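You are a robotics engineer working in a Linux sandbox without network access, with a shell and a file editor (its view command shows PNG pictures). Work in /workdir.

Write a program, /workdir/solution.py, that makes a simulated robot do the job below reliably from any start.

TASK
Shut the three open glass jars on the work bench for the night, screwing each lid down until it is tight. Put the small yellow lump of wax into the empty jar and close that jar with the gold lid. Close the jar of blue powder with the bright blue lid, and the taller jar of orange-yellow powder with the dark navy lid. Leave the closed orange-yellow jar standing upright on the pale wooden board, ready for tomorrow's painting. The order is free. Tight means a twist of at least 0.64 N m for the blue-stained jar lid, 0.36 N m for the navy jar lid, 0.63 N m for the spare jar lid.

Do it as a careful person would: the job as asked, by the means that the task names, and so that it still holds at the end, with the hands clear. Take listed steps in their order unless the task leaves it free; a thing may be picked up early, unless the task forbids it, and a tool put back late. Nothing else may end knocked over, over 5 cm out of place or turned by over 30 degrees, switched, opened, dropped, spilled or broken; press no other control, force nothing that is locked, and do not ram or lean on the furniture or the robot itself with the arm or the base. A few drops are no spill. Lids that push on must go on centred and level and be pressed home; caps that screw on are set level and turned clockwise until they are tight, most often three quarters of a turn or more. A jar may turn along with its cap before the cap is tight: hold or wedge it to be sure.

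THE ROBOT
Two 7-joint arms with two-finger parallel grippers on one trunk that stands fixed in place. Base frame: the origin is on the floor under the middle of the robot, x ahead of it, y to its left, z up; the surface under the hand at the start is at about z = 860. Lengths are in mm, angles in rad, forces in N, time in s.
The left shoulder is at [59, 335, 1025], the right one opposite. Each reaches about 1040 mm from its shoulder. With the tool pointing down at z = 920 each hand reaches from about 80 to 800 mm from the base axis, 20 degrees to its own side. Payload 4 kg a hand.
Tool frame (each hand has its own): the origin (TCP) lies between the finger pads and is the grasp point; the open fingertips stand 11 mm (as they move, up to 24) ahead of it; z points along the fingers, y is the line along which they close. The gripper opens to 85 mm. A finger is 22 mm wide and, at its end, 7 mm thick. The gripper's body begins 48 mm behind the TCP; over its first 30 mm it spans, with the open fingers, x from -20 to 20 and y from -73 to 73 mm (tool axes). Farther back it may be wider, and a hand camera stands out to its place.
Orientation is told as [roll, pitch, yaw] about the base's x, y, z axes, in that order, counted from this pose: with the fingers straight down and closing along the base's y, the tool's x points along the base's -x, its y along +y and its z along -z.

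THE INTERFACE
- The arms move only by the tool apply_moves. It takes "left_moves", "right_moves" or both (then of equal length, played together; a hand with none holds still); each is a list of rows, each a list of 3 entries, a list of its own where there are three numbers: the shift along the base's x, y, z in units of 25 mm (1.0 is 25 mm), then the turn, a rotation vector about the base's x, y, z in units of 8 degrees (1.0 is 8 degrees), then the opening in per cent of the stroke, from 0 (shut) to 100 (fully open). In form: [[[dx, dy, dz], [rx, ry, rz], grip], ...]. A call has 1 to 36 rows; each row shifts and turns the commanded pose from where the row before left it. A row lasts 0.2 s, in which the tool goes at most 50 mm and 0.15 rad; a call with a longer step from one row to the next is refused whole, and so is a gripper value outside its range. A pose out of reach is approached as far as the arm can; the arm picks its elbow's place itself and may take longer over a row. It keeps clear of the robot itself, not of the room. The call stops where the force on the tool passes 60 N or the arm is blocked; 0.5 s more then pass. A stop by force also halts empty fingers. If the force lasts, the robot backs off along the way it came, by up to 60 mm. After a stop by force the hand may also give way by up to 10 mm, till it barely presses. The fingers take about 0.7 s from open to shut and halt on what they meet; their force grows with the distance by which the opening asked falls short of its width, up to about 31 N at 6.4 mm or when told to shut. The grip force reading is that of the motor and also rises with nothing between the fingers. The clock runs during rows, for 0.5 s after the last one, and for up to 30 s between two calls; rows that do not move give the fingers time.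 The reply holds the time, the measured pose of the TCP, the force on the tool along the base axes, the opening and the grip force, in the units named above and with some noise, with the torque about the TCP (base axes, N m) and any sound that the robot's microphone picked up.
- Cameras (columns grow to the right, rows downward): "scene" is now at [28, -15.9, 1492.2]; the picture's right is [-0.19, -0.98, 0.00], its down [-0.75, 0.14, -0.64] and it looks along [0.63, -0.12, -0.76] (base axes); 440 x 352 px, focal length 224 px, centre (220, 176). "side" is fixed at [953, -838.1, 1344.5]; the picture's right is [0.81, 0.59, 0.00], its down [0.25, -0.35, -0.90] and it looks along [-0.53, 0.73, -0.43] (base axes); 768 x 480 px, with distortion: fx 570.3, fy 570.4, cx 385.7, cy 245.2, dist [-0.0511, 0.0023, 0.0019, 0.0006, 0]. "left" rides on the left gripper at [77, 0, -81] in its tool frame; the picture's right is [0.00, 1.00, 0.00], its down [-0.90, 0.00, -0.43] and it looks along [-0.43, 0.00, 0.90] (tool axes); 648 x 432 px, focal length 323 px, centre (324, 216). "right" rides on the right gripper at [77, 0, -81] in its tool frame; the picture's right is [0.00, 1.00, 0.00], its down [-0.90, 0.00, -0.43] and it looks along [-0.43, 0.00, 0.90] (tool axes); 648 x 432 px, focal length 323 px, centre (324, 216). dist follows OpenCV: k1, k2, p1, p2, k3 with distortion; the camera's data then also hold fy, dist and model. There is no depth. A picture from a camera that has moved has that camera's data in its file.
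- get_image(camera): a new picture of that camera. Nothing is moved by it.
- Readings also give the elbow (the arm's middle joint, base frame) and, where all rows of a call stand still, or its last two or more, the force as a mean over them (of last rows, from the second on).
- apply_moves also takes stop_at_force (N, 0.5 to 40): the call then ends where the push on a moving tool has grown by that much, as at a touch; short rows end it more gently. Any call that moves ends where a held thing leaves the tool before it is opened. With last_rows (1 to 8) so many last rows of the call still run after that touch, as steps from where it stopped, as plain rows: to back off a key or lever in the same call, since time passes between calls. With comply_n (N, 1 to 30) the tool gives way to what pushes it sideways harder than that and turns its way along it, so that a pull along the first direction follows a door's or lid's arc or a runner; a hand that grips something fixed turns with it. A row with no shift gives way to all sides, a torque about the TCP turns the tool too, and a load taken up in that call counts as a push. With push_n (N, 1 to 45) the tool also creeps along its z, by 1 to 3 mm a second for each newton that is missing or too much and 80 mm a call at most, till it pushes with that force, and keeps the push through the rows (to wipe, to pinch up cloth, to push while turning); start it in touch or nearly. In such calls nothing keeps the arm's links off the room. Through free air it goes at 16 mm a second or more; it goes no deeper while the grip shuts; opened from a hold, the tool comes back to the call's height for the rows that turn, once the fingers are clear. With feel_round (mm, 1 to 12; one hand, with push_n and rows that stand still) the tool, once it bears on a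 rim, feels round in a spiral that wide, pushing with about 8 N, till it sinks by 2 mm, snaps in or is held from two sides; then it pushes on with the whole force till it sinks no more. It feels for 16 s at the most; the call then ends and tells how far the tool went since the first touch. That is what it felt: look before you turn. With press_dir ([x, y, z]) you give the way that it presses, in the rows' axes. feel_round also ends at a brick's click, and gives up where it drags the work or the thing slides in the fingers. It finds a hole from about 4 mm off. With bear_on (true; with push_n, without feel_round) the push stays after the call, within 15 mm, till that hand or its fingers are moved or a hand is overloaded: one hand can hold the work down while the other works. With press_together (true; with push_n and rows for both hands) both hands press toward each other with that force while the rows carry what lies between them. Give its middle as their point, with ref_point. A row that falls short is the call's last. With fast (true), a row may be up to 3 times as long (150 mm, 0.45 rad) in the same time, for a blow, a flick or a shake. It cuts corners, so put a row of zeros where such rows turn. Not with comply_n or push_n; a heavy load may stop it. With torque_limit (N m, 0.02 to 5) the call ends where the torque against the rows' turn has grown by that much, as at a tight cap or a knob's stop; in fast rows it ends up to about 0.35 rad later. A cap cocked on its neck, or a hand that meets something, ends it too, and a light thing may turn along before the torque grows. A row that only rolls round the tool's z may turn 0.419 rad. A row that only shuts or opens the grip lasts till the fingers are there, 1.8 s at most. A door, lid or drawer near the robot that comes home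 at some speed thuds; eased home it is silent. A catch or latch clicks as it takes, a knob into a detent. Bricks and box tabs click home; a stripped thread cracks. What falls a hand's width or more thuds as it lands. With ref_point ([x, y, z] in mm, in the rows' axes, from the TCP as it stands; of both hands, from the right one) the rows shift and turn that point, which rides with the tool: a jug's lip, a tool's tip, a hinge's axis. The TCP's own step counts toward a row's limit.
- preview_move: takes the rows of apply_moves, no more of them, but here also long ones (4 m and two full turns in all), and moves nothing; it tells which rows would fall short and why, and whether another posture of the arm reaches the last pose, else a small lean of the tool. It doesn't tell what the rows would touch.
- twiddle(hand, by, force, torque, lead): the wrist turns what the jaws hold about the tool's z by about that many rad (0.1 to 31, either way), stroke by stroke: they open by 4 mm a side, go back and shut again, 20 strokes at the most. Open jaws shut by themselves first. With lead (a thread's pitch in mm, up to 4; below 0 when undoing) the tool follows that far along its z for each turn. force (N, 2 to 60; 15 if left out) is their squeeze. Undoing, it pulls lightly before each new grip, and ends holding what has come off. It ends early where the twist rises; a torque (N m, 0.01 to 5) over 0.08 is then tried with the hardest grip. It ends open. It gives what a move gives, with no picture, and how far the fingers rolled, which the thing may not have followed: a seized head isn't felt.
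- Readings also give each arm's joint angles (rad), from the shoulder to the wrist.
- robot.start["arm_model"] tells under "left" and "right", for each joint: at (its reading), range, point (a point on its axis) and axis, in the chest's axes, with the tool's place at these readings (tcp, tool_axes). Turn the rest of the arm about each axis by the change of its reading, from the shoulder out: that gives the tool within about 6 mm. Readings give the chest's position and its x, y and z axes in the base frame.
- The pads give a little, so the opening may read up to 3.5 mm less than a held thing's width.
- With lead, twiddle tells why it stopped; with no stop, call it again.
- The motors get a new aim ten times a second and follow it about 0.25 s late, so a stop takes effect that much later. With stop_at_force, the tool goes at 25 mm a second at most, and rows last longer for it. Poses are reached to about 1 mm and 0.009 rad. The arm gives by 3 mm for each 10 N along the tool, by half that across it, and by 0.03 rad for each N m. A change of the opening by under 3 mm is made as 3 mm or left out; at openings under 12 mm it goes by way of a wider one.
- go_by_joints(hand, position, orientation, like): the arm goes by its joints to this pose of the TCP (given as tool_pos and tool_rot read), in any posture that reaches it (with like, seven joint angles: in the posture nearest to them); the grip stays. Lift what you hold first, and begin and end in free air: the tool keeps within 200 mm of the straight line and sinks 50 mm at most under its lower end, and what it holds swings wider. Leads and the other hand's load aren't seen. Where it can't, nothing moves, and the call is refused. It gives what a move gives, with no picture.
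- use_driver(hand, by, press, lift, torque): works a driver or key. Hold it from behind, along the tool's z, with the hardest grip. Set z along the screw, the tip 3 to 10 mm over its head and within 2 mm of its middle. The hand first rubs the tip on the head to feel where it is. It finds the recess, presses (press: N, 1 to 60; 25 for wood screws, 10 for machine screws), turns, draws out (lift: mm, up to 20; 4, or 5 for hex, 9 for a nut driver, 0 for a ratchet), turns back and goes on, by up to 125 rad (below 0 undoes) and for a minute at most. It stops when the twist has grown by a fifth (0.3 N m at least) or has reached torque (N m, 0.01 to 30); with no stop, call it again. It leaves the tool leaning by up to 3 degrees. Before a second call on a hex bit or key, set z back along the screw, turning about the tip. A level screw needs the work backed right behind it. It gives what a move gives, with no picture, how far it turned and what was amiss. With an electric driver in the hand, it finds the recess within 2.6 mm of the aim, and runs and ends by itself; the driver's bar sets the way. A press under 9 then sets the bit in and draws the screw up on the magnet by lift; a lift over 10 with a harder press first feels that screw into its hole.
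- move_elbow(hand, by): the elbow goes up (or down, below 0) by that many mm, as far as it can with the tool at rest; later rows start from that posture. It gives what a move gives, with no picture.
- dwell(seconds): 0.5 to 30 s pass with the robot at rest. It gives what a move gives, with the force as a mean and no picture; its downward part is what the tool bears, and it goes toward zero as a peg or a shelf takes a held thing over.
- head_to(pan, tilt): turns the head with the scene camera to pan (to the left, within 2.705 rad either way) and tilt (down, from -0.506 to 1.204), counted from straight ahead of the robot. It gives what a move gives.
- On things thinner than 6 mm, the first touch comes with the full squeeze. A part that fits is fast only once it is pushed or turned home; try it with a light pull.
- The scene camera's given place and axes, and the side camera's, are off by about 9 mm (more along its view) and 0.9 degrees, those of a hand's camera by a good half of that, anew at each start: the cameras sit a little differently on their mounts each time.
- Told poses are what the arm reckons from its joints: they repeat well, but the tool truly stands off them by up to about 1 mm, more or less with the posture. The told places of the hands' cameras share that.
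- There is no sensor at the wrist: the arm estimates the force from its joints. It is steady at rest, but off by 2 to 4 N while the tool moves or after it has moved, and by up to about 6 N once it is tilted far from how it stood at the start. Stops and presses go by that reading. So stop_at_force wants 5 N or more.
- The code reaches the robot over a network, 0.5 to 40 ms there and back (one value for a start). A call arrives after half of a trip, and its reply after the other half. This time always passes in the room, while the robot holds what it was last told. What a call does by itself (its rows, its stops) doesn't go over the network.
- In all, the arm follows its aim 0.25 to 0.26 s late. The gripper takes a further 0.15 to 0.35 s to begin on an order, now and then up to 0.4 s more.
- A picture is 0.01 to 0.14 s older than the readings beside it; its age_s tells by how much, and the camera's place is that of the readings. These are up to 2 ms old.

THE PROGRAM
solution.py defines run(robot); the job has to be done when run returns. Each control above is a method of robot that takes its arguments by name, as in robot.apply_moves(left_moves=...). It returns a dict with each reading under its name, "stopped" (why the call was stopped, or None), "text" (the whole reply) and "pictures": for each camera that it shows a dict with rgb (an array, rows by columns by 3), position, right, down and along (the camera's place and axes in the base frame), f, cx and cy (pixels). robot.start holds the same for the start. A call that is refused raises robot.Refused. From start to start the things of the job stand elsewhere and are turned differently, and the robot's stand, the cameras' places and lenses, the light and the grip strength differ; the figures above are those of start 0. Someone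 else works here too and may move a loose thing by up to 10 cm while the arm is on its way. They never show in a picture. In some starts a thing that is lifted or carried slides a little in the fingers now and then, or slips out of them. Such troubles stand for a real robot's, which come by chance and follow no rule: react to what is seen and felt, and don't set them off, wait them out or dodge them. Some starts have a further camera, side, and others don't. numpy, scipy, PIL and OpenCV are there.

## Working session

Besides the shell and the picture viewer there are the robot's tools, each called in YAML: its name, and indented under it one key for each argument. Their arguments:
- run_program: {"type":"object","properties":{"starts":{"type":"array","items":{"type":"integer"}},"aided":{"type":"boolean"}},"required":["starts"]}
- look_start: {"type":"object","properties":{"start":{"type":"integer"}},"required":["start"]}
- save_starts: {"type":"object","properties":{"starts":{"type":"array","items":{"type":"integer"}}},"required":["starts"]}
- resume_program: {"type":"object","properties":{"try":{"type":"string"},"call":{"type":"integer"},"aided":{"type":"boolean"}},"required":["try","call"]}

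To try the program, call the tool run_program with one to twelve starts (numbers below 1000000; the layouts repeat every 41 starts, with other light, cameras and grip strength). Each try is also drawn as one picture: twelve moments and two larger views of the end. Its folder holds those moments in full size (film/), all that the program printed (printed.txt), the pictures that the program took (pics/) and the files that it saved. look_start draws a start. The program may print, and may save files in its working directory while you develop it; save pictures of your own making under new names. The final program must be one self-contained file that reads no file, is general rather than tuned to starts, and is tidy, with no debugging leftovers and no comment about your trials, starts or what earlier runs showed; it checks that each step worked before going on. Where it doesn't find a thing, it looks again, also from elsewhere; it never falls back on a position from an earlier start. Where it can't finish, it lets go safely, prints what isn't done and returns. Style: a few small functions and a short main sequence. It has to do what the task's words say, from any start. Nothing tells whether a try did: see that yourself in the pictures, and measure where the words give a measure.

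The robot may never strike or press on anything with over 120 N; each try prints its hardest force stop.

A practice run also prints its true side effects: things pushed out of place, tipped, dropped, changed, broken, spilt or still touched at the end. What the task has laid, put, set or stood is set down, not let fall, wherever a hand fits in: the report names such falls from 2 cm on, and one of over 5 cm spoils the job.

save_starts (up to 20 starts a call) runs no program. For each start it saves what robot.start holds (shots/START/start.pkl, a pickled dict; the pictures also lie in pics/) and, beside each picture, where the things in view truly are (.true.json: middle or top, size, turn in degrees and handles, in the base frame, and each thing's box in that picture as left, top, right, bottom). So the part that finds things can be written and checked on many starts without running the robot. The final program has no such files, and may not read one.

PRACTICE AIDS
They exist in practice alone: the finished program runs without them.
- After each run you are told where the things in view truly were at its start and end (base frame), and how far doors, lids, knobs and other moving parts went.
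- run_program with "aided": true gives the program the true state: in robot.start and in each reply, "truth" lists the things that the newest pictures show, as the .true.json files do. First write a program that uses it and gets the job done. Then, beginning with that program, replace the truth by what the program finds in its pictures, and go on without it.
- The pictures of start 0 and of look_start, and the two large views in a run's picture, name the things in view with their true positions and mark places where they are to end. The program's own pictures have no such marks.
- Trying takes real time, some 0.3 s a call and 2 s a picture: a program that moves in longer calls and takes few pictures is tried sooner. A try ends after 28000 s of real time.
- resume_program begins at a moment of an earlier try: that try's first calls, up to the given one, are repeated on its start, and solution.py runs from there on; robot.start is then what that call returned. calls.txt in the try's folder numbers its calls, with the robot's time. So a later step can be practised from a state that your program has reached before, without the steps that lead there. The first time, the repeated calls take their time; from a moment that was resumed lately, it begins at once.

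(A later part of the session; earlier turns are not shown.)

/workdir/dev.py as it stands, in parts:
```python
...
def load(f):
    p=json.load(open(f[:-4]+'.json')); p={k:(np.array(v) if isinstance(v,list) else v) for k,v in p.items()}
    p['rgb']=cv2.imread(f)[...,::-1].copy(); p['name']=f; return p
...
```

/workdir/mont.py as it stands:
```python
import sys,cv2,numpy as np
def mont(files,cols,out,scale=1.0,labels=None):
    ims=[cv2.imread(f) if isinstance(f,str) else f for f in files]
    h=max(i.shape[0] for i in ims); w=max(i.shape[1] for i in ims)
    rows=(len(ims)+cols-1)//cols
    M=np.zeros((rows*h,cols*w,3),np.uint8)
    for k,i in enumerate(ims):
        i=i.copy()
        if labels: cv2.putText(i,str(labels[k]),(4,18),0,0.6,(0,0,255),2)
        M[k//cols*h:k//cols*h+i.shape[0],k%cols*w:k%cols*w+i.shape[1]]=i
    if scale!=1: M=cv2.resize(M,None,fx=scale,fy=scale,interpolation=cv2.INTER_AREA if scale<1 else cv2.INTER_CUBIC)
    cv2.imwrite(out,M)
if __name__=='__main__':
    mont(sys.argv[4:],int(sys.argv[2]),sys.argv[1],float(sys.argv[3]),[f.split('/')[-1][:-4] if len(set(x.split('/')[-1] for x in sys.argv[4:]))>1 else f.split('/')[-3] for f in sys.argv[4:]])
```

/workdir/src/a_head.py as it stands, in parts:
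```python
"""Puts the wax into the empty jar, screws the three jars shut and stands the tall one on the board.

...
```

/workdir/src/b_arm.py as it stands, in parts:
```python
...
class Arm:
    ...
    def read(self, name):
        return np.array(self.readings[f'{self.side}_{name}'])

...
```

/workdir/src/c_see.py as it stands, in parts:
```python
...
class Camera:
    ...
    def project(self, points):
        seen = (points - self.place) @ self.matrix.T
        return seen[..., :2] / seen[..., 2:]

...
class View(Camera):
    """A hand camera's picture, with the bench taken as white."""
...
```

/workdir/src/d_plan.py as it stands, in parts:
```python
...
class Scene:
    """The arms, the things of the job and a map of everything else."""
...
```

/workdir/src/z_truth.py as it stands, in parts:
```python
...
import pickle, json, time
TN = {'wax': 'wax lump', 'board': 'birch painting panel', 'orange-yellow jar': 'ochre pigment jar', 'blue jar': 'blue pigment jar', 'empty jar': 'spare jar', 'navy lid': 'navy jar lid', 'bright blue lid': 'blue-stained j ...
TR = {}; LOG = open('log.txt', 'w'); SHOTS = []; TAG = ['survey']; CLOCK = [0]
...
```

run_program:
  starts: [0,7,13,16]
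  aided: true

```text
start 0: the program ran to its end; ended at 406 s after 205 calls; force stops 0; side effects: none; picture: runs/019_start0/film.png
truly, at the start (base frame, mm): wax lump middle [580.0, -327.0, 865.0], turned 104.0 degrees; spare jar middle [407.0, 74.0, 903.0], turned 94.0 degrees; blue pigment jar middle [758.0, 269.0, 903.0], turned -118.0 degrees; ochre pigment jar middle [679.0, 103.0, 918.0], turned 159.0 degrees; birch painting panel middle [442.0, -428.0, 869.0], turned 162.0 degrees; spare jar lid middle [430.0, 250.0, 865.0], turned -90.0 degrees; blue-stained jar lid middle [530.0, 300.0, 865.0], turned -90.0 degrees; navy jar lid middle [490.0, 0.0, 865.0], turned -90.0 degrees; white tissue middle [647.0, -124.0, 861.0], its own corners [[618.0, -50.0, 861.0], [577.0, -162.0, 860.0], [675.0, -198.0, 860.0], [716.0, -86.0, 862.0]], 100% lying open; lilac tissue middle [649.0, -103.0, 860.0], its own corners [[627.0, -26.0, 860.0], [576.0, -135.0, 860.0], [671.0, -179.0, 860.0], [722.0, -71.0, 860.0]], 100% lying open; pigment spoon middle [650.0, 375.0, 867.0], turned 5.0 degrees; pencil middle [671.0, -42.0, 863.0], turned 157.0 degrees
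truly, at the end (base frame, mm): wax lump middle [580.0, -327.0, 865.0], turned 104.0 degrees; spare jar middle [480.0, 89.0, 903.0], turned 94.0 degrees; blue pigment jar middle [758.0, 268.0, 903.0], turned -117.0 degrees; ochre pigment jar middle [443.0, -427.0, 936.0], turned 159.0 degrees; birch painting panel middle [442.0, -428.0, 869.0], turned 162.0 degrees; navy jar lid middle [443.0, -427.0, 991.0], turned -155.0 degrees; spare jar lid middle [430.0, 250.0, 865.0], turned -90.0 degrees; batch stamp middle [530.0, -570.0, 899.0], turned -90.0 degrees; recipe card middle [380.0, -630.0, 860.0], its own corners [[338.0, -569.0, 860.0], [346.0, -696.0, 860.0], [422.0, -691.0, 860.0], [413.0, -564.0, 860.0]], 100% lying open; weighing dish middle [450.0, 690.0, 875.0], turned -90.0 degrees
truly, parts that move: right hot plate heat dial turns from 210 (shut) to 0 (open) degrees: 210 at the start, 210 to 210 on the way, 210 at the end
put_wax_in: there is no room to take the wax
put_wax_in: there is no room to take the wax

start 7: the program ran to its end; ended at 311 s after 145 calls; force stops 0; side effects: none; picture: runs/019_start7/film.png
truly, at the start (base frame, mm): wax lump middle [612.0, -225.0, 865.0], turned 127.0 degrees; spare jar middle [424.0, 344.0, 903.0], turned 26.0 degrees; blue pigment jar middle [993.0, 243.0, 903.0], turned 2.0 degrees; ochre pigment jar middle [724.0, 74.0, 918.0], turned -114.0 degrees; birch painting panel middle [755.0, -299.0, 869.0], turned 176.0 degrees; navy jar lid middle [490.0, 0.0, 865.0], turned -90.0 degrees; spare jar lid middle [430.0, 250.0, 865.0], turned -90.0 degrees; blue-stained jar lid middle [530.0, 300.0, 865.0], turned -90.0 degrees; lilac tissue middle [649.0, -103.0, 860.0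], its own corners [[627.0, -26.0, 860.0], [576.0, -135.0, 860.0], [671.0, -179.0, 860.0], [722.0, -71.0, 860.0]], 100% lying open; white tissue middle [647.0, -124.0, 861.0], its own corners [[618.0, -50.0, 861.0], [577.0, -162.0, 860.0], [675.0, -198.0, 860.0], [716.0, -86.0, 862.0]], 100% lying open
truly, at the end (base frame, mm): wax lump middle [612.0, -225.0, 865.0], turned 127.0 degrees; spare jar middle [481.0, 90.0, 903.0], turned 26.0 degrees; blue pigment jar middle [993.0, 244.0, 903.0], turned 1.0 degrees; ochre pigment jar middle [755.0, -299.0, 936.0], turned -114.0 degrees; birch painting panel middle [755.0, -299.0, 869.0], turned 176.0 degrees; spare jar lid middle [430.0, 250.0, 865.0], turned -90.0 degrees; blue-stained jar lid middle [530.0, 300.0, 865.0], turned -90.0 degrees; batch stamp middle [530.0, -570.0, 899.0], turned -90.0 degrees; recipe card middle [380.0, -630.0, 860.0], its own corners [[338.0, -569.0, 860.0], [346.0, -696.0, 860.0], [422.0, -691.0, 860.0], [413.0, -564.0, 860.0]], 100% lying open; weighing dish middle [450.0, 690.0, 875.0], turned -90.0 degrees; navy jar lid middle [755.0, -299.0, 991.0], turned 179.0 degrees
truly, parts that move: right hot plate heat dial turns from 210 (shut) to 0 (open) degrees: 210 at the start, 210 to 210 on the way, 210 at the end
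put_wax_in: there is no room to take the wax
put_wax_in: there is no room to take the wax
close: the left hand did not get through (out of reach)
close: the left hand did not get through (out of reach)

start 13: the program ran to its end; ended at 379 s after 186 calls; force stops 0; side effects: none; picture: runs/019_start13/film.png
truly, at the start (base frame, mm): wax lump middle [408.0, -344.0, 865.0], turned -19.0 degrees; spare jar middle [324.0, 57.0, 903.0], turned -59.0 degrees; blue pigment jar middle [644.0, 208.0, 903.0], turned -83.0 degrees; ochre pigment jar middle [614.0, 95.0, 918.0], turned -63.0 degrees; birch painting panel middle [862.0, -416.0, 869.0], turned -101.0 degrees; spare jar lid middle [430.0, 200.0, 865.0], turned -90.0 degrees; blue-stained jar lid middle [530.0, 250.0, 865.0], turned -90.0 degrees; dried dye root middle [635.0, 94.0, 952.0], turned -93.0 degrees; navy jar lid middle [490.0, -50.0, 865.0], turned -90.0 degrees; pigment spoon middle [650.0, 325.0, 867.0], turned 5.0 degrees; white tissue middle [647.0, -174.0, 861.0], its own corners [[618.0, -100.0, 861.0], [577.0, -212.0, 860.0], [675.0, -248.0, 860.0], [716.0, -136.0, 862.0]], 100% lying open; lilac tissue middle [649.0, -153.0, 860.0], its own corners [[627.0, -76.0, 860.0], [576.0, -185.0, 860.0], [671.0, -229.0, 860.0], [722.0, -121.0, 860.0]], 100% lying open; pencil middle [671.0, -92.0, 863.0], turned 157.0 degrees
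truly, at the end (base frame, mm): wax lump middle [408.0, -344.0, 865.0], turned -19.0 degrees; spare jar middle [459.0, 90.0, 903.0], turned -59.0 degrees; blue pigment jar middle [644.0, 206.0, 903.0], turned -85.0 degrees; ochre pigment jar middle [864.0, -414.0, 936.0], turned -63.0 degrees; birch painting panel middle [862.0, -416.0, 869.0], turned -101.0 degrees; spare jar lid middle [430.0, 200.0, 865.0], turned -90.0 degrees; batch stamp middle [530.0, -620.0, 899.0], turned -90.0 degrees; weighing dish middle [450.0, 640.0, 875.0], turned -90.0 degrees; blue-stained jar lid middle [644.0, 206.0, 943.0], turned -129.0 degrees; recipe card middle [380.0, -680.0, 860.0], its own corners [[338.0, -619.0, 860.0], [346.0, -746.0, 860.0], [422.0, -741.0, 860.0], [413.0, -614.0, 860.0]], 100% lying open
truly, parts that move: right hot plate heat dial turns from 210 (shut) to 0 (open) degrees: 210 at the start, 210 to 210 on the way, 210 at the end; timer dial turns from 0 (shut) to 355 (open) degrees: 0 at the start, 0 to 0 on the way, 0 at the end
put_wax_in: there is no room to take the wax
put_wax_in: there is no room to take the wax

start 16: the program ran to its end; ended at 537 s after 265 calls; force stops 0; side effects: none; picture: runs/019_start16/film.png
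truly, at the start (base frame, mm): wax lump middle [301.0, -3.0, 865.0], turned -94.0 degrees; spare jar middle [295.0, 83.0, 903.0], turned -161.0 degrees; blue pigment jar middle [530.0, 75.0, 903.0], turned 40.0 degrees; ochre pigment jar middle [611.0, -300.0, 918.0], turned 23.0 degrees; birch painting panel middle [421.0, -303.0, 869.0], turned 74.0 degrees; navy jar lid middle [440.0, -50.0, 865.0], turned -90.0 degrees; white tissue middle [597.0, -174.0, 861.0], its own corners [[568.0, -100.0, 861.0], [527.0, -212.0, 860.0], [625.0, -248.0, 860.0], [666.0, -136.0, 862.0]], 100% lying open; lilac tissue middle [599.0, -153.0, 860.0], its own corners [[577.0, -76.0, 860.0], [526.0, -185.0, 860.0], [621.0, -229.0, 860.0], [672.0, -121.0, 860.0]], 100% lying open; spare jar lid middle [380.0, 200.0, 865.0], turned -90.0 degrees; pencil middle [621.0, -92.0, 863.0], turned 157.0 degrees; blue-stained jar lid middle [480.0, 250.0, 865.0], turned -90.0 degrees
truly, at the end (base frame, mm): wax lump middle [301.0, 77.0, 870.0], turned -143.0 degrees; spare jar middle [295.0, 83.0, 903.0], turned -166.0 degrees; blue pigment jar middle [529.0, 74.0, 903.0], turned 34.0 degrees; ochre pigment jar middle [421.0, -303.0, 936.0], turned 22.0 degrees; birch painting panel middle [421.0, -303.0, 869.0], turned 74.0 degrees; navy jar lid middle [421.0, -303.0, 991.0], turned 173.0 degrees; batch stamp middle [480.0, -620.0, 899.0], turned -90.0 degrees; weighing dish middle [400.0, 640.0, 875.0], turned -90.0 degrees; spare jar lid middle [295.0, 83.0, 943.0], turned -175.0 degrees; granite grinding slab middle [615.0, 485.0, 870.0], turned -87.0 degrees; pigment spoon middle [600.0, 325.0, 867.0], turned 5.0 degrees; porcelain muller middle [535.0, 660.0, 911.0], turned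 -90.0 degrees; recipe card middle [330.0, -680.0, 860.0], its own corners [[288.0, -619.0, 860.0], [296.0, -746.0, 860.0], [372.0, -741.0, 860.0], [363.0, -614.0, 860.0]], 100% lying open; blue-stained jar lid middle [529.0, 74.0, 943.0], turned -176.0 degrees
truly, parts that move: right hot plate heat dial turns from 210 (shut) to 0 (open) degrees: 210 at the start, 210 to 210 on the way, 210 at the end; left hot plate heat dial turns from 210 (shut) to 0 (open) degrees: 210 at the start, 210 to 210 on the way, 210 at the end
```

```bash
cd /workdir; grep -v ' tw ' runs/019_start7/log.txt | tail -32 | cut -c1-230; for s in 0 7 13 16; do grep ' tw ' runs/019_start$s/log.txt | awk '{printf "%s/%s/%s ", $3,$4,$5} END{print ""}' | tr -d '(,'; done
```

```text
 256.3    ~ spare jar [424.0, 344.0, 903.0] -> [424.0, 344.0, 959.0] 26.0 0
 259.2 l apply 11 [472.4, 127.6, 977.1] [-70.0, 0.0] gap 66.3 F [1.3, -1.7, -1.6] q [0.4, 0.4, -0.1, 1.6, 0.1, 1.2, 0.7] 
 259.2    ~ spare jar [424.0, 344.0, 959.0] -> [473.0, 127.0, 959.0] 26.0 0
 260.1 l apply 2 [479.3, 89.8, 977.0] [-70.0, -0.0] gap 66.3 F [1.5, -1.1, -3.0] q [0.4, 0.5, -0.1, 1.5, 0.1, 1.2, 0.7] 
 260.1    ~ spare jar [473.0, 127.0, 959.0] -> [480.0, 89.0, 959.0] 26.0 0
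 261.0 l apply 2 [480.3, 89.8, 942.1] [-70.0, 0.0] gap 66.3 F [1.8, -1.2, -1.8] q [0.4, 0.5, -0.1, 1.5, 0.1, 1.1, 0.6] 
 261.0    ~ spare jar [480.0, 89.0, 959.0] -> [481.0, 90.0, 924.0] 26.0 0
 263.4 l apply 10 [480.1, 90.4, 921.2] [-70.0, 0.0] gap 66.3 F [0.4, -1.0, 2.3] q [0.4, 0.5, -0.1, 1.6, 0.1, 1.0, 0.6] stopped in row 9 (left hand): the force on the tool changed by as much as was asked; the c
 263.4    ~ spare jar [481.0, 90.0, 924.0] -> [481.0, 90.0, 903.0] 26.0 0
 264.9 l apply 3 [480.1, 90.4, 921.2] [-70.0, 0.0] gap 85.0 F [0.4, -1.1, 2.1] q [0.4, 0.5, -0.1, 1.6, 0.1, 1.0, 0.6] 
 266.5 l apply 5 [480.4, 90.6, 1070.6] [-70.0, 0.0] gap 85.0 F [-0.4, -1.0, 0.3] q [0.4, 0.4, -0.1, 1.2, 0.1, 1.5, 0.7] 
 272.9 l go_by 0 [930.4, 219.7, 1070.9] [20.0, 54.0] gap 85.0 F [2.7, -1.9, 1.1] q [0.3, 1.0, 0.0, 0.6, 0.6, 0.8, -0.9] 
 274.3 l apply 4 [962.9, 232.7, 980.7] [20.0, 54.0] gap 85.0 F [1.4, -1.5, 3.0] q [0.3, 1.1, 0.1, 0.6, 0.7, 0.7, -1.0] 
 278.0 l apply 15 [990.2, 241.9, 910.9] [20.0, 54.0] gap 85.0 F [2.7, -2.2, 2.5] q [0.3, 1.3, 0.1, 0.4, 0.6, 0.7, -1.0] 
 279.8 l apply 3 [989.8, 241.7, 911.6] [20.0, 54.0] gap 66.3 F [1.5, -1.2, 3.0] q [0.3, 1.3, 0.1, 0.4, 0.6, 0.7, -1.0] 
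 280.8 l apply 2 [990.5, 241.3, 943.8] [20.0, 54.0] gap 66.3 F [2.0, -2.8, 2.9] q [0.3, 1.3, 0.1, 0.4, 0.6, 0.8, -0.9] 
 280.8    ~ blue pigment jar [993.0, 243.0, 903.0] -> [993.0, 243.0, 935.0] 2.0 0
 283.8 l apply 14 [990.4, 242.0, 911.5] [20.0, 54.0] gap 66.3 F [1.6, -0.5, 4.0] q [0.3, 1.3, 0.1, 0.4, 0.6, 0.7, -1.0] stopped in row 12 (left hand): the force on the tool changed by as much as was asked; the 
 283.8    ~ blue pigment jar [993.0, 243.0, 935.0] -> [993.0, 244.0, 903.0] 2.0 0
 285.4 l apply 3 [990.4, 241.9, 911.4] [20.0, 54.0] gap 85.0 F [1.7, -1.6, 3.5] q [0.3, 1.3, 0.1, 0.4, 0.6, 0.7, -1.0] 
 287.3 l apply 6 [930.3, 219.8, 1069.5] [20.0, 54.0] gap 85.0 F [2.6, -2.1, 2.7] q [0.3, 1.0, 0.1, 0.6, 0.6, 0.8, -0.9] 
 288.7 l go_by 0 [931.1, 220.2, 1069.6] [20.0, 54.0] gap 85.0 F [3.8, -0.4, 1.8] q [0.3, 1.0, 0.0, 0.6, 0.7, 0.9, -0.9] 
 290.1 l apply 4 [962.9, 233.1, 982.5] [20.0, 54.0] gap 85.0 F [0.3, -2.4, 1.9] q [0.3, 1.1, 0.1, 0.6, 0.7, 0.7, -1.0] 
 293.9 l apply 16 [990.7, 242.8, 909.6] [20.0, 54.0] gap 85.0 F [1.6, -1.5, 1.7] q [0.3, 1.3, 0.1, 0.4, 0.7, 0.7, -1.0] 
 296.0 l apply 3 [990.4, 242.7, 909.4] [20.0, 54.0] gap 66.7 F [3.0, -3.2, 2.4] q [0.3, 1.3, 0.1, 0.4, 0.7, 0.7, -1.0] 
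 297.4 l apply 3 [990.6, 244.1, 958.3] [20.0, 53.0] gap 66.3 F [2.9, -0.8, 0.0] q [0.2, 1.3, 0.0, 0.3, 0.6, 0.8, -0.8] 
 297.4    ~ blue pigment jar [993.0, 245.0, 903.0] -> [992.0, 246.0, 952.0] 1.0 1
 301.7 l apply 19 [990.6, 242.6, 909.7] [20.0, 54.0] gap 66.3 F [1.9, -2.1, -0.2] q [0.3, 1.3, 0.1, 0.4, 0.6, 0.7, -1.0] 
 301.7    ~ blue pigment jar [992.0, 246.0, 952.0] -> [993.0, 244.0, 903.0] 1.0 0
 303.3 l apply 3 [990.7, 242.6, 909.2] [20.0, 54.0] gap 84.6 F [2.1, -2.2, 2.7] q [0.3, 1.3, 0.1, 0.4, 0.6, 0.7, -1.0] 
 305.1 l apply 6 [930.4, 220.8, 1069.1] [20.0, 54.0] gap 84.6 F [0.2, -2.9, 2.2] q [0.3, 1.0, 0.0, 0.6, 0.7, 0.8, -0.9] 
 310.5 l go_by 0 [370.1, 400.1, 1199.6] [-10.0, 28.0] gap 84.6 F [1.4, -2.2, 0.7] q [-0.5, -0.3, 0.0, 1.7, -0.3, 1.3, 0.7] 
-0.09/63.6/280.0 0.03/63.6/289.0 0.08/63.6/292.0 0.04/63.6/295.0 0.14/63.6/298.0 0.26/63.6/302.0 0.3/63.6/304.0 0.3/63.6/308.0 0.4/63.6/311.0 0.55/63.6/314.0 0.65/63.6/314.0 -0.05/61.9/29.0 0.13/61.9/37.0 0.24/61.9/40.0 0.35/61.9/44.0 0.3/61.9/47.0 0.29/61.9/50.0 0.51/61.9/53.0 0.48/61.9/55.0 0.3/61.9/55.0 0.16/61.6/55.0 0.32/60.8/55.0 0.52/60.8/57.0 0.58/60.8/60.0 0.74/60.8/63.0 1.06/60.8/62.0 
-0.02/63.6/28.0 0.07/63.6/37.0 0.05/63.6/40.0 0.14/63.6/44.0 0.19/63.6/46.0 0.35/63.6/49.0 0.3/63.6/53.0 0.28/63.6/56.0 0.26/63.6/59.0 0.34/63.6/63.0 0.39/63.6/66.0 0.75/63.6/67.0 
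0.1/63.6/213.0 0.06/63.6/221.0 0.05/63.6/225.0 0.14/63.6/227.0 0.16/63.6/230.0 0.25/63.6/234.0 0.35/63.6/237.0 0.34/63.6/240.0 0.47/63.6/244.0 0.47/63.6/247.0 0.46/63.6/251.0 1.14/63.6/252.0 0.03/61.6/10.0 0.02/61.6/18.0 0.2/61.6/21.0 0.38/61.6/24.0 0.48/61.6/28.0 0.38/61.6/31.0 0.72/61.6/33.0 0.77/61.6/37.0 0.78/61.6/40.0 1.14/61.6/43.0 
0.11/63.6/176.0 0.12/63.6/184.0 0.17/63.6/188.0 0.17/63.6/191.0 0.36/63.6/195.0 0.19/63.6/196.0 0.22/63.6/200.0 0.3/63.6/203.0 0.24/63.6/207.0 0.54/63.6/209.0 0.52/63.6/210.0 0.38/63.1/209.0 0.54/62.9/209.0 0.08/61.2/335.0 0.08/61.2/343.0 0.08/61.2/347.0 0.25/61.2/350.0 0.28/61.2/352.0 0.4/60.8/356.0 0.41/60.8/359.0 0.57/60.8/1.0 0.4/60.8/4.0 0.58/60.8/8.0 0.4/60.8/9.0 0.74/60.8/9.0 1.05/60.3/8.0 0.14/60.3/177.0 0.22/60.3/185.0 0.26/60.3/188.0 0.38/60.3/191.0 0.49/60.3/194.0 0.38/60.3/197.0 0.56/60.3/201.0 0.7/60.3/204.0 0.72/60.3/206.0 0.72/60.3/210.0 0.76/60.3/211.0 1.28/60.3/211.0 
```

```bash
cd /workdir; grep -v ' tw ' runs/019_start16/log.txt | awk '$1>85' | sed 's/ q \[[^]]*\]//' | grep -v 'apply 4 ' | cut -c1-150 | head -120
```

```text
  89.0 r go_by 0 [430.1, -120.5, 1170.6] [85.0, 45.0] gap 85.3 F [1.2, -0.5, -1.8] 
  99.7 r go_by 0 [400.3, -199.9, 1109.4] [-70.0, 15.0] gap 85.3 F [0.5, -1.5, -0.8] 
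 107.7 r go_by 0 [370.0, -399.9, 1200.1] [10.0, 28.0] gap 85.3 F [0.9, 0.5, -0.1] 
 112.8 r go_by 0 [588.4, -319.1, 1069.7] [40.0, 30.0] gap 85.3 F [1.1, -0.4, -0.1] 
 113.8 r apply 2 [597.4, -311.0, 1016.2] [40.0, 30.0] gap 85.3 F [2.1, -0.3, 0.2] 
 117.4 r apply 15 [609.2, -302.2, 944.9] [40.0, 30.0] gap 85.3 F [1.2, -0.3, -1.7] 
 119.5 r apply 3 [609.1, -301.7, 946.3] [40.0, 30.0] gap 66.8 F [1.6, 2.6, 2.8] 
 120.7 r apply 3 [609.0, -302.1, 1000.8] [40.0, 30.0] gap 66.8 F [2.7, 0.3, -4.6] 
 120.7    ~ ochre pigment jar [611.0, -300.0, 918.0] -> [611.0, -301.0, 972.0] 23.0 0
 122.2    ~ ochre pigment jar [611.0, -301.0, 972.0] -> [622.0, -226.0, 972.0] 23.0 1
 126.8 r apply 20 [677.5, 188.2, 1000.9] [40.0, 30.0] gap 66.8 F [0.8, -0.2, -4.6] 
 126.8    ~ ochre pigment jar [622.0, -226.0, 972.0] -> [680.0, 189.0, 972.0] 23.0 0
 127.7 r apply 2 [677.8, 187.9, 965.5] [40.0, 30.0] gap 66.8 F [2.4, -0.2, -3.5] 
 127.7    ~ ochre pigment jar [680.0, 189.0, 972.0] -> [680.0, 189.0, 937.0] 23.0 1
 130.3 r apply 10 [678.2, 187.8, 946.8] [40.0, 30.0] gap 66.8 F [1.3, 0.4, -1.5] stopped in row 10 (right hand): the force on the tool changed by as m
 130.3    ~ ochre pigment jar [680.0, 189.0, 937.0] -> [680.0, 189.0, 918.0] 23.0 1
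 131.9 r apply 3 [678.2, 187.8, 946.8] [40.0, 30.0] gap 85.3 F [1.4, -0.4, -0.6] 
 133.4 r apply 5 [657.9, 170.4, 1069.1] [40.0, 30.0] gap 85.3 F [1.8, -0.7, -2.1] 
 140.0 r go_by 0 [668.8, 107.1, 1070.2] [83.0, 77.0] gap 85.3 F [2.6, -1.0, -2.1] 
 141.2 r apply 3 [674.8, 144.2, 1008.3] [83.0, 77.0] gap 85.3 F [3.7, 0.0, -1.4] 
 145.1 r apply 17 [679.1, 184.6, 937.4] [83.0, 77.0] gap 85.3 F [3.4, -1.4, -1.6] 
 146.9 r apply 3 [679.1, 184.4, 938.7] [82.0, 77.0] gap 66.4 F [2.7, -1.1, -0.3] 
 156.3 l go_by 0 [439.5, -50.4, 1070.3] [90.0, -0.0] gap 85.3 F [1.0, 2.8, 1.0] 
 157.9 l apply 5 [440.6, -49.3, 949.0] [90.0, 0.0] gap 85.3 F [0.1, 2.3, 1.1] 
 161.3 l apply 14 [440.2, -50.7, 878.7] [90.0, -0.0] gap 85.3 F [0.8, 0.4, 0.0] 
 162.1 l apply 1 [440.3, -49.7, 880.1] [90.0, -0.0] gap 85.3 F [0.4, 0.3, -0.1] 
 164.1 l apply 3 [440.1, -49.8, 880.0] [90.0, -0.0] gap 62.4 F [0.5, 0.3, -0.1] 
 166.2 l apply 7 [440.6, -50.0, 1016.1] [90.0, 0.0] gap 62.4 F [0.2, 2.3, -1.0] 
 166.2    ~ navy jar lid [440.0, -50.0, 865.0] -> [441.0, -50.0, 1001.0] -90.0 0
 169.6 l apply 14 [573.6, 224.1, 1015.3] [84.0, 0.0] gap 62.4 F [-0.3, 0.9, -1.1] 
 169.6    ~ navy jar lid [441.0, -50.0, 1001.0] -> [574.0, 224.0, 1000.0] -96.0 0
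 171.5 l apply 6 [679.4, 189.9, 1016.3] [83.0, -0.0] gap 62.4 F [-1.0, 1.8, -0.4] 
 171.5    ~ navy jar lid [574.0, 224.0, 1000.0] -> [679.0, 189.0, 1001.0] -97.0 1
 172.3 l apply 1 [679.9, 188.1, 1012.1] [82.0, 0.0] gap 62.4 F [-0.2, 1.6, -0.7] 
 172.3    ~ navy jar lid [679.0, 189.0, 1001.0] -> [680.0, 188.0, 997.0] -98.0 0
 173.0 l apply 1 [679.8, 190.1, 998.5] [83.0, -0.0] gap 62.4 F [0.3, 0.4, -0.2] 
 173.0    ~ navy jar lid [680.0, 188.0, 997.0] -> [680.0, 190.0, 984.0] -97.0 1
 173.0 lid [680. 190. 979.] 1
 175.7 l apply 9 [680.1, 189.7, 991.3] [83.0, -0.0] gap 62.4 F [1.2, 0.3, -1.7] stopped in row 9 (left hand): the force on the tool changed by as much
 175.7    ~ navy jar lid [680.0, 190.0, 984.0] -> [680.0, 189.0, 976.0] -97.0 0
 175.7 lid [680. 189. 971.] 0
 178.3 l apply 10 [680.2, 189.5, 989.7] [37.0, -0.0] gap 62.4 F [0.2, 2.3, 4.9] 
 180.4 l apply 3 [680.2, 189.5, 989.7] [37.0, -0.0] gap 76.4 F [0.6, 1.5, 0.7] 
 184.2 l apply 16 [680.1, 189.2, 981.1] [128.0, -0.0] gap 76.4 F [0.8, 0.9, 0.6] 
 184.9 l apply 1 [680.3, 189.4, 982.1] [128.0, -0.0] gap 76.4 F [0.2, 0.2, 0.6] 
 186.6 l apply 3 [680.3, 189.8, 982.7] [128.0, -0.0] gap 63.6 F [-1.1, 0.0, 0.0] 
 207.3 l apply 3 [679.9, 189.7, 982.3] [70.0, 0.0] gap 85.3 F [0.7, 1.1, 0.9] 
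 208.2 l apply 2 [680.0, 190.0, 1022.3] [70.0, 0.0] gap 85.3 F [-0.5, 0.6, -1.7] 
 208.2 lid [680. 189. 968.] 0
 209.3 l apply 2 [680.4, 189.4, 1069.3] [70.0, 0.0] gap 85.3 F [-0.2, 0.9, 0.1] 
 216.2 l go_by 0 [370.2, 399.8, 1200.1] [-10.0, 28.0] gap 85.3 F [0.2, 1.7, 0.9] 
 217.4 r apply 3 [679.4, 184.3, 938.6] [82.0, 77.0] gap 66.4 F [1.9, -2.0, -2.4] stopped in row 3 (right hand): the force on the tool changed by as mu
 219.0 r apply 3 [679.4, 184.2, 938.6] [82.0, 77.0] gap 85.3 F [1.9, -1.8, -2.8] 
 220.7 r apply 6 [668.0, 106.0, 1069.3] [82.0, 77.0] gap 85.3 F [2.6, -0.2, -3.0] 
 227.4 r go_by 0 [311.5, -312.3, 1109.8] [5.0, 40.0] gap 85.3 F [2.9, 0.0, 0.9] 
 232.4 r go_by 0 [660.4, 167.2, 1069.3] [50.0, 30.0] gap 85.3 F [1.6, -0.8, -1.2] 
 233.5 r apply 2 [669.3, 174.6, 1016.1] [50.0, 30.0] gap 85.3 F [1.2, -0.5, -1.8] 
 237.1 r apply 15 [678.1, 186.3, 945.3] [50.0, 30.0] gap 85.3 F [0.6, 0.3, 0.3] 
 238.9 r apply 3 [678.0, 187.0, 946.0] [50.0, 30.0] gap 65.7 F [0.3, 0.0, 0.8] 
 240.9 r apply 6 [678.5, 186.6, 1063.1] [50.0, 30.0] gap 65.7 F [1.0, 0.5, -4.4] 
 240.9    ~ ochre pigment jar [681.0, 189.0, 918.0] -> [681.0, 189.0, 1035.0] 22.0 0
 240.9    ~ navy jar lid [681.0, 189.0, 973.0] -> [681.0, 189.0, 1091.0] 173.0 0
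 244.0 r apply 13 [592.2, -82.1, 1063.5] [50.0, 30.0] gap 65.7 F [1.5, -0.4, -4.4] 
 244.0    ~ ochre pigment jar [681.0, 189.0, 1035.0] -> [595.0, -79.0, 1036.0] 22.0 0
 244.0    ~ navy jar lid [681.0, 189.0, 1091.0] -> [595.0, -80.0, 1091.0] 173.0 0
 247.2 r apply 13 [419.7, -306.0, 1063.8] [50.0, 30.0] gap 65.7 F [2.3, -0.9, -4.4] 
 247.2    ~ ochre pigment jar [595.0, -79.0, 1036.0] -> [422.0, -303.0, 1036.0] 22.0 0
 247.2    ~ navy jar lid [595.0, -80.0, 1091.0] -> [422.0, -304.0, 1092.0] 173.0 0
 248.5    ~ ochre pigment jar [422.0, -303.0, 1036.0] -> [420.0, -303.0, 956.0] 22.0 0
 248.5    ~ navy jar lid [422.0, -304.0, 1092.0] -> [420.0, -303.0, 1011.0] 172.0 0
 250.9 r apply 16 [418.9, -305.1, 963.7] [50.0, 30.0] gap 65.7 F [1.1, -0.8, -4.4] stopped in row 10 (right hand): the force on the tool changed by as
 250.9    ~ ochre pigment jar [420.0, -303.0, 956.0] -> [421.0, -302.0, 936.0] 22.0 0
 250.9    ~ navy jar lid [420.0, -303.0, 1011.0] -> [421.0, -302.0, 991.0] 172.0 0
 252.7 r apply 3 [418.9, -305.1, 963.7] [50.0, 30.0] gap 85.3 F [0.9, -0.8, -1.1] 
 257.6 r go_by 0 [369.5, -399.7, 1200.0] [10.0, 28.0] gap 85.3 F [2.8, -0.5, 0.5] 
 261.5 l go_by 0 [295.4, 82.8, 1069.9] [-80.0, 0.0] gap 85.3 F [1.3, 0.5, 1.1] 
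 262.7 l apply 3 [294.8, 83.2, 991.9] [-80.0, -0.0] gap 85.3 F [-0.6, 1.4, 1.5] 
 266.1 l apply 14 [294.9, 83.3, 921.7] [-80.0, -0.0] gap 85.3 F [1.3, 1.5, 1.3] 
 267.8 l apply 3 [294.6, 83.5, 922.0] [-80.0, 0.0] gap 65.9 F [1.4, 2.3, 1.3] 
 269.1 l apply 3 [294.4, 83.6, 977.0] [-80.0, 0.0] gap 65.9 F [-0.5, 0.7, -2.1] 
 269.1    ~ spare jar [295.0, 83.0, 903.0] -> [294.0, 83.0, 958.0] -160.0 0
 271.5 l apply 9 [447.6, 202.7, 976.9] [-80.0, 0.0] gap 65.9 F [0.0, 2.2, -0.7] 
 271.5    ~ spare jar [294.0, 83.0, 958.0] -> [448.0, 202.0, 958.0] -160.0 0
 274.0 l apply 9 [640.2, 229.2, 976.8] [-80.0, 0.0] gap 65.9 F [-0.1, 1.1, -2.4] 
 274.0    ~ spare jar [448.0, 202.0, 958.0] -> [640.0, 229.0, 958.0] -161.0 0
 275.0 l apply 2 [640.2, 230.5, 941.9] [-80.0, 0.0] gap 65.9 F [0.2, 1.4, -0.4] 
 275.0    ~ spare jar [640.0, 229.0, 958.0] -> [640.0, 230.0, 923.0] -161.0 0
 277.5 l apply 10 [640.5, 230.2, 921.8] [-80.0, 0.0] gap 65.9 F [0.2, 2.4, 1.7] stopped in row 10 (left hand): the force on the tool changed by as muc
 277.5    ~ spare jar [640.0, 230.0, 923.0] -> [641.0, 230.0, 903.0] -161.0 0
 279.2 l apply 3 [640.6, 230.2, 921.9] [-80.0, 0.0] gap 85.3 F [0.2, 2.3, 1.6] 
 280.9 l apply 5 [639.8, 230.3, 1070.1] [-80.0, 0.0] gap 85.3 F [0.6, 2.3, -0.4] 
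 284.1 l go_by 0 [300.8, -3.4, 1070.0] [-80.0, 0.0] gap 85.3 F [0.0, 2.6, 1.0] 
 287.7 l apply 3 [301.3, -2.5, 957.8] [-80.0, -0.0] gap 28.4 F [-0.4, 0.7, -1.1] 
 291.1 l apply 14 [301.2, -2.8, 887.7] [-80.0, -0.0] gap 28.4 F [-0.6, 1.8, 1.5] 
 292.8 l apply 7 [301.1, -2.4, 883.5] [-80.0, -0.0] gap 28.4 F [-0.1, 2.4, 2.0] stopped in row 6 (left hand): the force on the tool changed by as much
 293.5 l apply 1 [301.1, -2.7, 884.8] [-80.0, -0.0] gap 28.4 F [0.7, 1.4, 0.1] 
 295.0 l apply 3 [301.1, -2.6, 884.9] [-80.0, 0.0] gap 19.6 F [1.4, 0.9, -0.9] 
 296.8 l apply 3 [301.1, -2.6, 884.9] [-80.0, 0.0] gap 16.0 F [1.4, 0.9, -0.9] 
 298.1 l apply 3 [301.1, -2.6, 884.9] [-80.0, 0.0] gap 16.0 F [1.4, 0.9, -0.9] 
 300.2 l apply 7 [300.9, -2.0, 1031.6] [-80.0, 0.0] gap 16.0 F [1.1, 1.1, 1.4] 
 300.2    ~ wax lump [301.0, -3.0, 865.0] -> [301.0, -2.0, 1012.0] -93.0 3
 301.3 l apply 3 [350.2, 40.4, 1031.5] [-80.0, 0.0] gap 16.0 F [-0.6, 2.5, -0.5] 
 301.3    ~ wax lump [301.0, -2.0, 1012.0] -> [350.0, 40.0, 1012.0] -93.0 3
 305.5 l apply 18 [631.3, 289.3, 1030.8] [-80.0, 0.0] gap 16.0 F [0.4, 2.5, -1.3] 
 305.5    ~ wax lump [350.0, 40.0, 1012.0] -> [632.0, 289.0, 1011.0] -93.0 3
 306.2 l apply 1 [630.3, 289.2, 1027.8] [-80.0, 0.0] gap 16.0 F [-0.6, 2.2, -0.1] 
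 307.4 l apply 3 [641.1, 229.6, 982.2] [-80.0, 0.0] gap 16.0 F [0.5, 3.2, -0.2] 
 307.4    ~ wax lump [631.0, 289.0, 1009.0] -> [641.0, 230.0, 963.0] -93.0 3
 308.1 l apply 1 [641.6, 229.5, 973.0] [-80.0, -0.0] gap 16.0 F [0.5, 0.4, 0.7] 
 308.1    ~ wax lump [641.0, 230.0, 963.0] -> [642.0, 230.0, 953.0] -93.0 3
 311.3 l apply 13 [641.5, 230.4, 936.1] [-80.0, 0.0] gap 16.0 F [0.7, 1.7, 0.5] 
 311.3    ~ wax lump [642.0, 230.0, 953.0] -> [642.0, 231.0, 916.0] -93.0 3
 312.8 l apply 3 [641.3, 229.9, 936.2] [-80.0, 0.0] gap 18.3 F [0.6, 0.8, 0.2] 
 312.8    ~ wax lump [642.0, 231.0, 916.0] -> [647.0, 225.0, 870.0] -137.0 0
 314.4 l apply 3 [641.4, 230.0, 936.4] [-80.0, 0.0] gap 9.2 F [0.7, 0.8, 0.6] 
 315.9 l apply 5 [640.4, 229.7, 982.2] [-80.0, 0.0] gap 9.2 F [0.5, 3.0, -1.6] 
 317.8 l apply 3 [640.4, 229.7, 981.9] [-80.0, -0.0] gap 85.3 F [0.4, 3.0, -1.6] 
 319.1 l apply 3 [629.0, 299.4, 1007.3] [-80.0, 0.0] gap 85.3 F [-0.6, 2.4, -0.1] 
 320.7 l apply 3 [629.1, 299.1, 1069.4] [-80.0, -0.0] gap 85.3 F [-0.2, 0.9, 0.4] 
 323.8 l go_by 0 [369.8, 399.9, 1199.8] [-10.0, 28.0] gap 85.3 F [1.8, 0.7, -0.1] 
```

```bash
cd /workdir; cat > ds.py <<'EOF'
import os,time,sys,glob,pickle,json,cv2,numpy as np
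from mont import mont
import types
def build(parts=('a_head','b_arm','c_see','d_plan','e_job')):
    m=types.ModuleType('S'); sys.modules['S']=m
    exec(compile(''.join(open(f'/workdir/src/{p}.py').read() for p in parts),'S','exec'),m.__dict__); return m
S=build()
TN = {'wax': 'wax lump', 'board': 'birch painting panel', 'orange-yellow jar': 'ochre pigment jar', 'blue jar': 'blue pigment jar', 'empty jar': 'spare jar', 'navy lid': 'navy jar lid', 'bright blue lid': 'blue-stained jar lid', 'gold lid': 'spare jar lid'}
HT={'wax':10,'board':18,'orange-yellow jar':116,'blue jar':86,'empty jar':86}
def shots(run):
    L=pickle.load(open(f'{run}/shots.pkl','rb'))
    F=sorted(f for f in glob.glob(f'{run}/pics/*.png') if not os.path.basename(f).startswith('000_'))
    if len(F)!=len(L): print('count',run,len(F),len(L))
    last={s['side']:s['mount'] for s in L}
    for s,f in zip(L,F):
        s['file']=f; s['run']=run
        if s['tag']=='survey': s['mount']=last[s['side']]
    return L[:len(F)]
def pic(s): return dict(s['pic'],rgb=cv2.imread(s['file'])[...,::-1].copy())
def view(s): return S.View(pic(s),s['mount'])
def tp(s,name):
    t=s['truth'][TN[name]]; return np.r_[t['centre'][:2],t['centre'][2]-HT.get(name,10)/2]
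def scene():
    class R: start=pickle.load(open('/workdir/shots/0/start.pkl','rb'))
    return S.Scene(R)
EOF
cat > g.py <<'EOF'
from ds import *
A=[s for r in sorted(glob.glob('runs/019_*')) for s in shots(r)]
print(len(A), sorted(set(s['tag'] for s in A)))
ims=[s for s in A if s['tag'].startswith(('rim','lid'))]
mont([s['file'] for s in ims][:24],6,'v/a.png',.48)
RS=np.arange(18,38,.5); ZS=np.arange(-30,3.1,1.0); th=np.linspace(0,2*np.pi,72,endpoint=False)
def resp(s,name):
    v=view(s); c=tp(s,name)+[0,0,HT[name]]
    gy,gx=np.gradient(v.shade); g=gx+1j*gy; f=g*g/(abs(g)**2+.02**2)
    P=c+np.stack(np.broadcast_arrays(RS[None,:,None]*np.cos(th),RS[None,:,None]*np.sin(th),ZS[:,None,None]),-1)
    u=v.project(P); t=np.roll(u,-1,2)-np.roll(u,1,2); t=t[...,0]+1j*t[...,1]; n=-(t/abs(t))**2
    m=u.reshape(-1,72,2).astype('f4'); F=cv2.remap(f.real.astype('f4'),m,None,1)+1j*cv2.remap(f.imag.astype('f4'),m,None,1)
    return (F.reshape(n.shape)*n.conj()).real.mean(2)
out=[]
for name in ('empty jar','blue jar','orange-yellow jar'):
  for tag in ('spot ','rim '):
    R=[resp(s,name) for s in A if s['tag']==tag+name]
    print(name,tag,len(R)); M=np.mean(R,0)
    im=cv2.applyColorMap(np.clip(M*300,0,255).astype('u1'),cv2.COLORMAP_TURBO)[::-1]
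    im=cv2.resize(im,None,fx=7,fy=14,interpolation=0)
    for r in (20,25,30,35): cv2.putText(im,str(r),(int((r-18)*14)-4,470),0,.4,(255,255,255))
    for z in (0,-5,-10,-15,-20,-25): cv2.putText(im,str(z),(0,int((3-z)*14)+10),0,.4,(255,255,255))
    out.append(im)
mont(out,6,'v/b.png')
EOF
python g.py
```

```text
184 ['lid bright blue lid', 'lid gold lid', 'lid navy lid', 'rim blue jar', 'rim empty jar', 'rim orange-yellow jar', 'spot blue jar', 'spot blue jar capped', 'spot board', 'spot bright blue lid', 'spot empty jar', 'spot empty jar capped', 'spot gold lid', 'spot navy lid', 'spot orange-yellow jar', 'spot orange-yellow jar capped', 'spot wax', 'survey']
empty jar spot  15
empty jar rim  1
blue jar spot  16
blue jar rim  3
orange-yellow jar spot  17
orange-yellow jar rim  4
```

View /workdir/v/a.png

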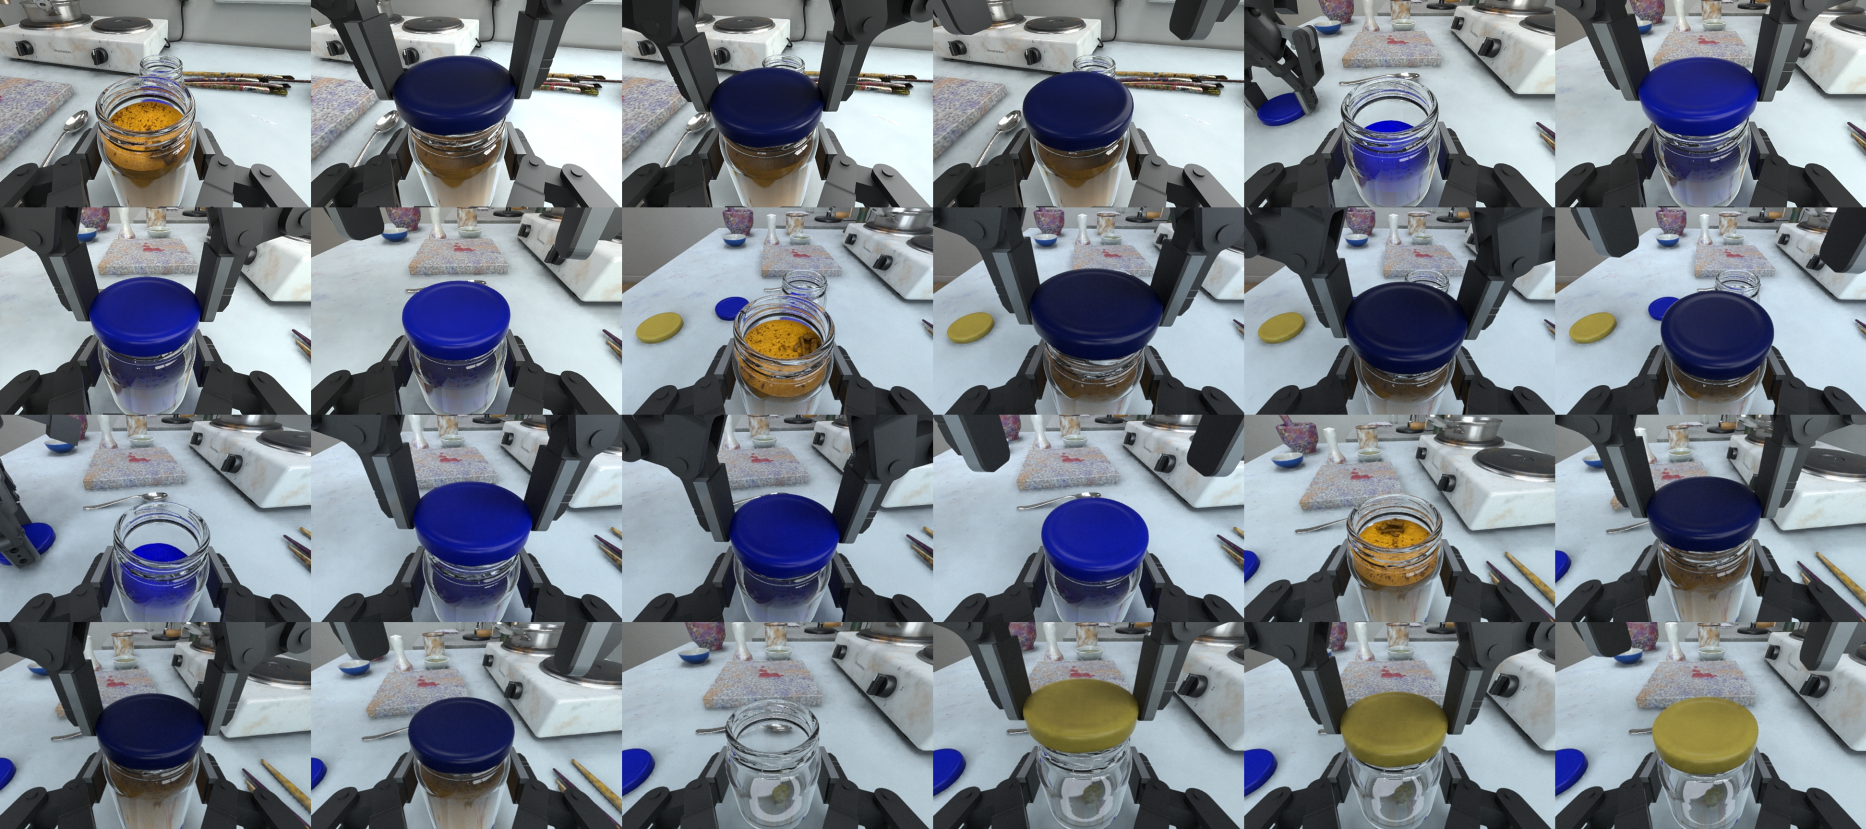

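View /workdir/v/b.png

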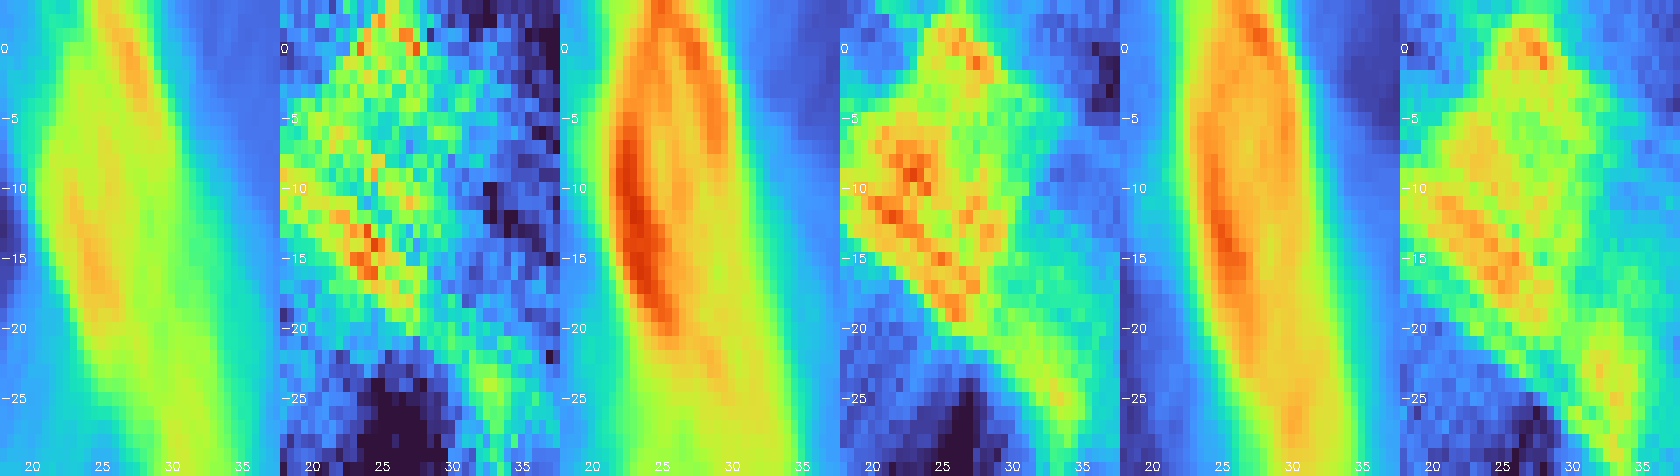

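```bash
cd /workdir; cat > g.py <<'EOF'
from ds import *
A=[s for r in sorted(glob.glob('runs/019_*')) for s in shots(r)]
def ov(s):
    v=view(s); im=cv2.imread(s['file']); im[v.bench==0]=im[v.bench==0]*[.8,.8,1]+[0,0,0]
    c,_=cv2.findContours(v.bench,cv2.RETR_LIST,cv2.CHAIN_APPROX_NONE); cv2.drawContours(im,c,-1,(0,160,0),1); return im
ims=[s for s in A if s['tag']=='spot empty jar'][:15]+[s for s in A if s['tag']=='spot blue jar'][::3][:5]+[s for s in A if s['tag']=='spot wax'][:3]+[s for s in A if s['tag']=='spot board'][:4]+[s for s in A if s['tag']=='spot orange-yellow jar capped'][2::4][:3]
mont([ov(s) for s in ims],6,'v/a.png',.5)
EOF
python g.py
```

```text
(no output)
```

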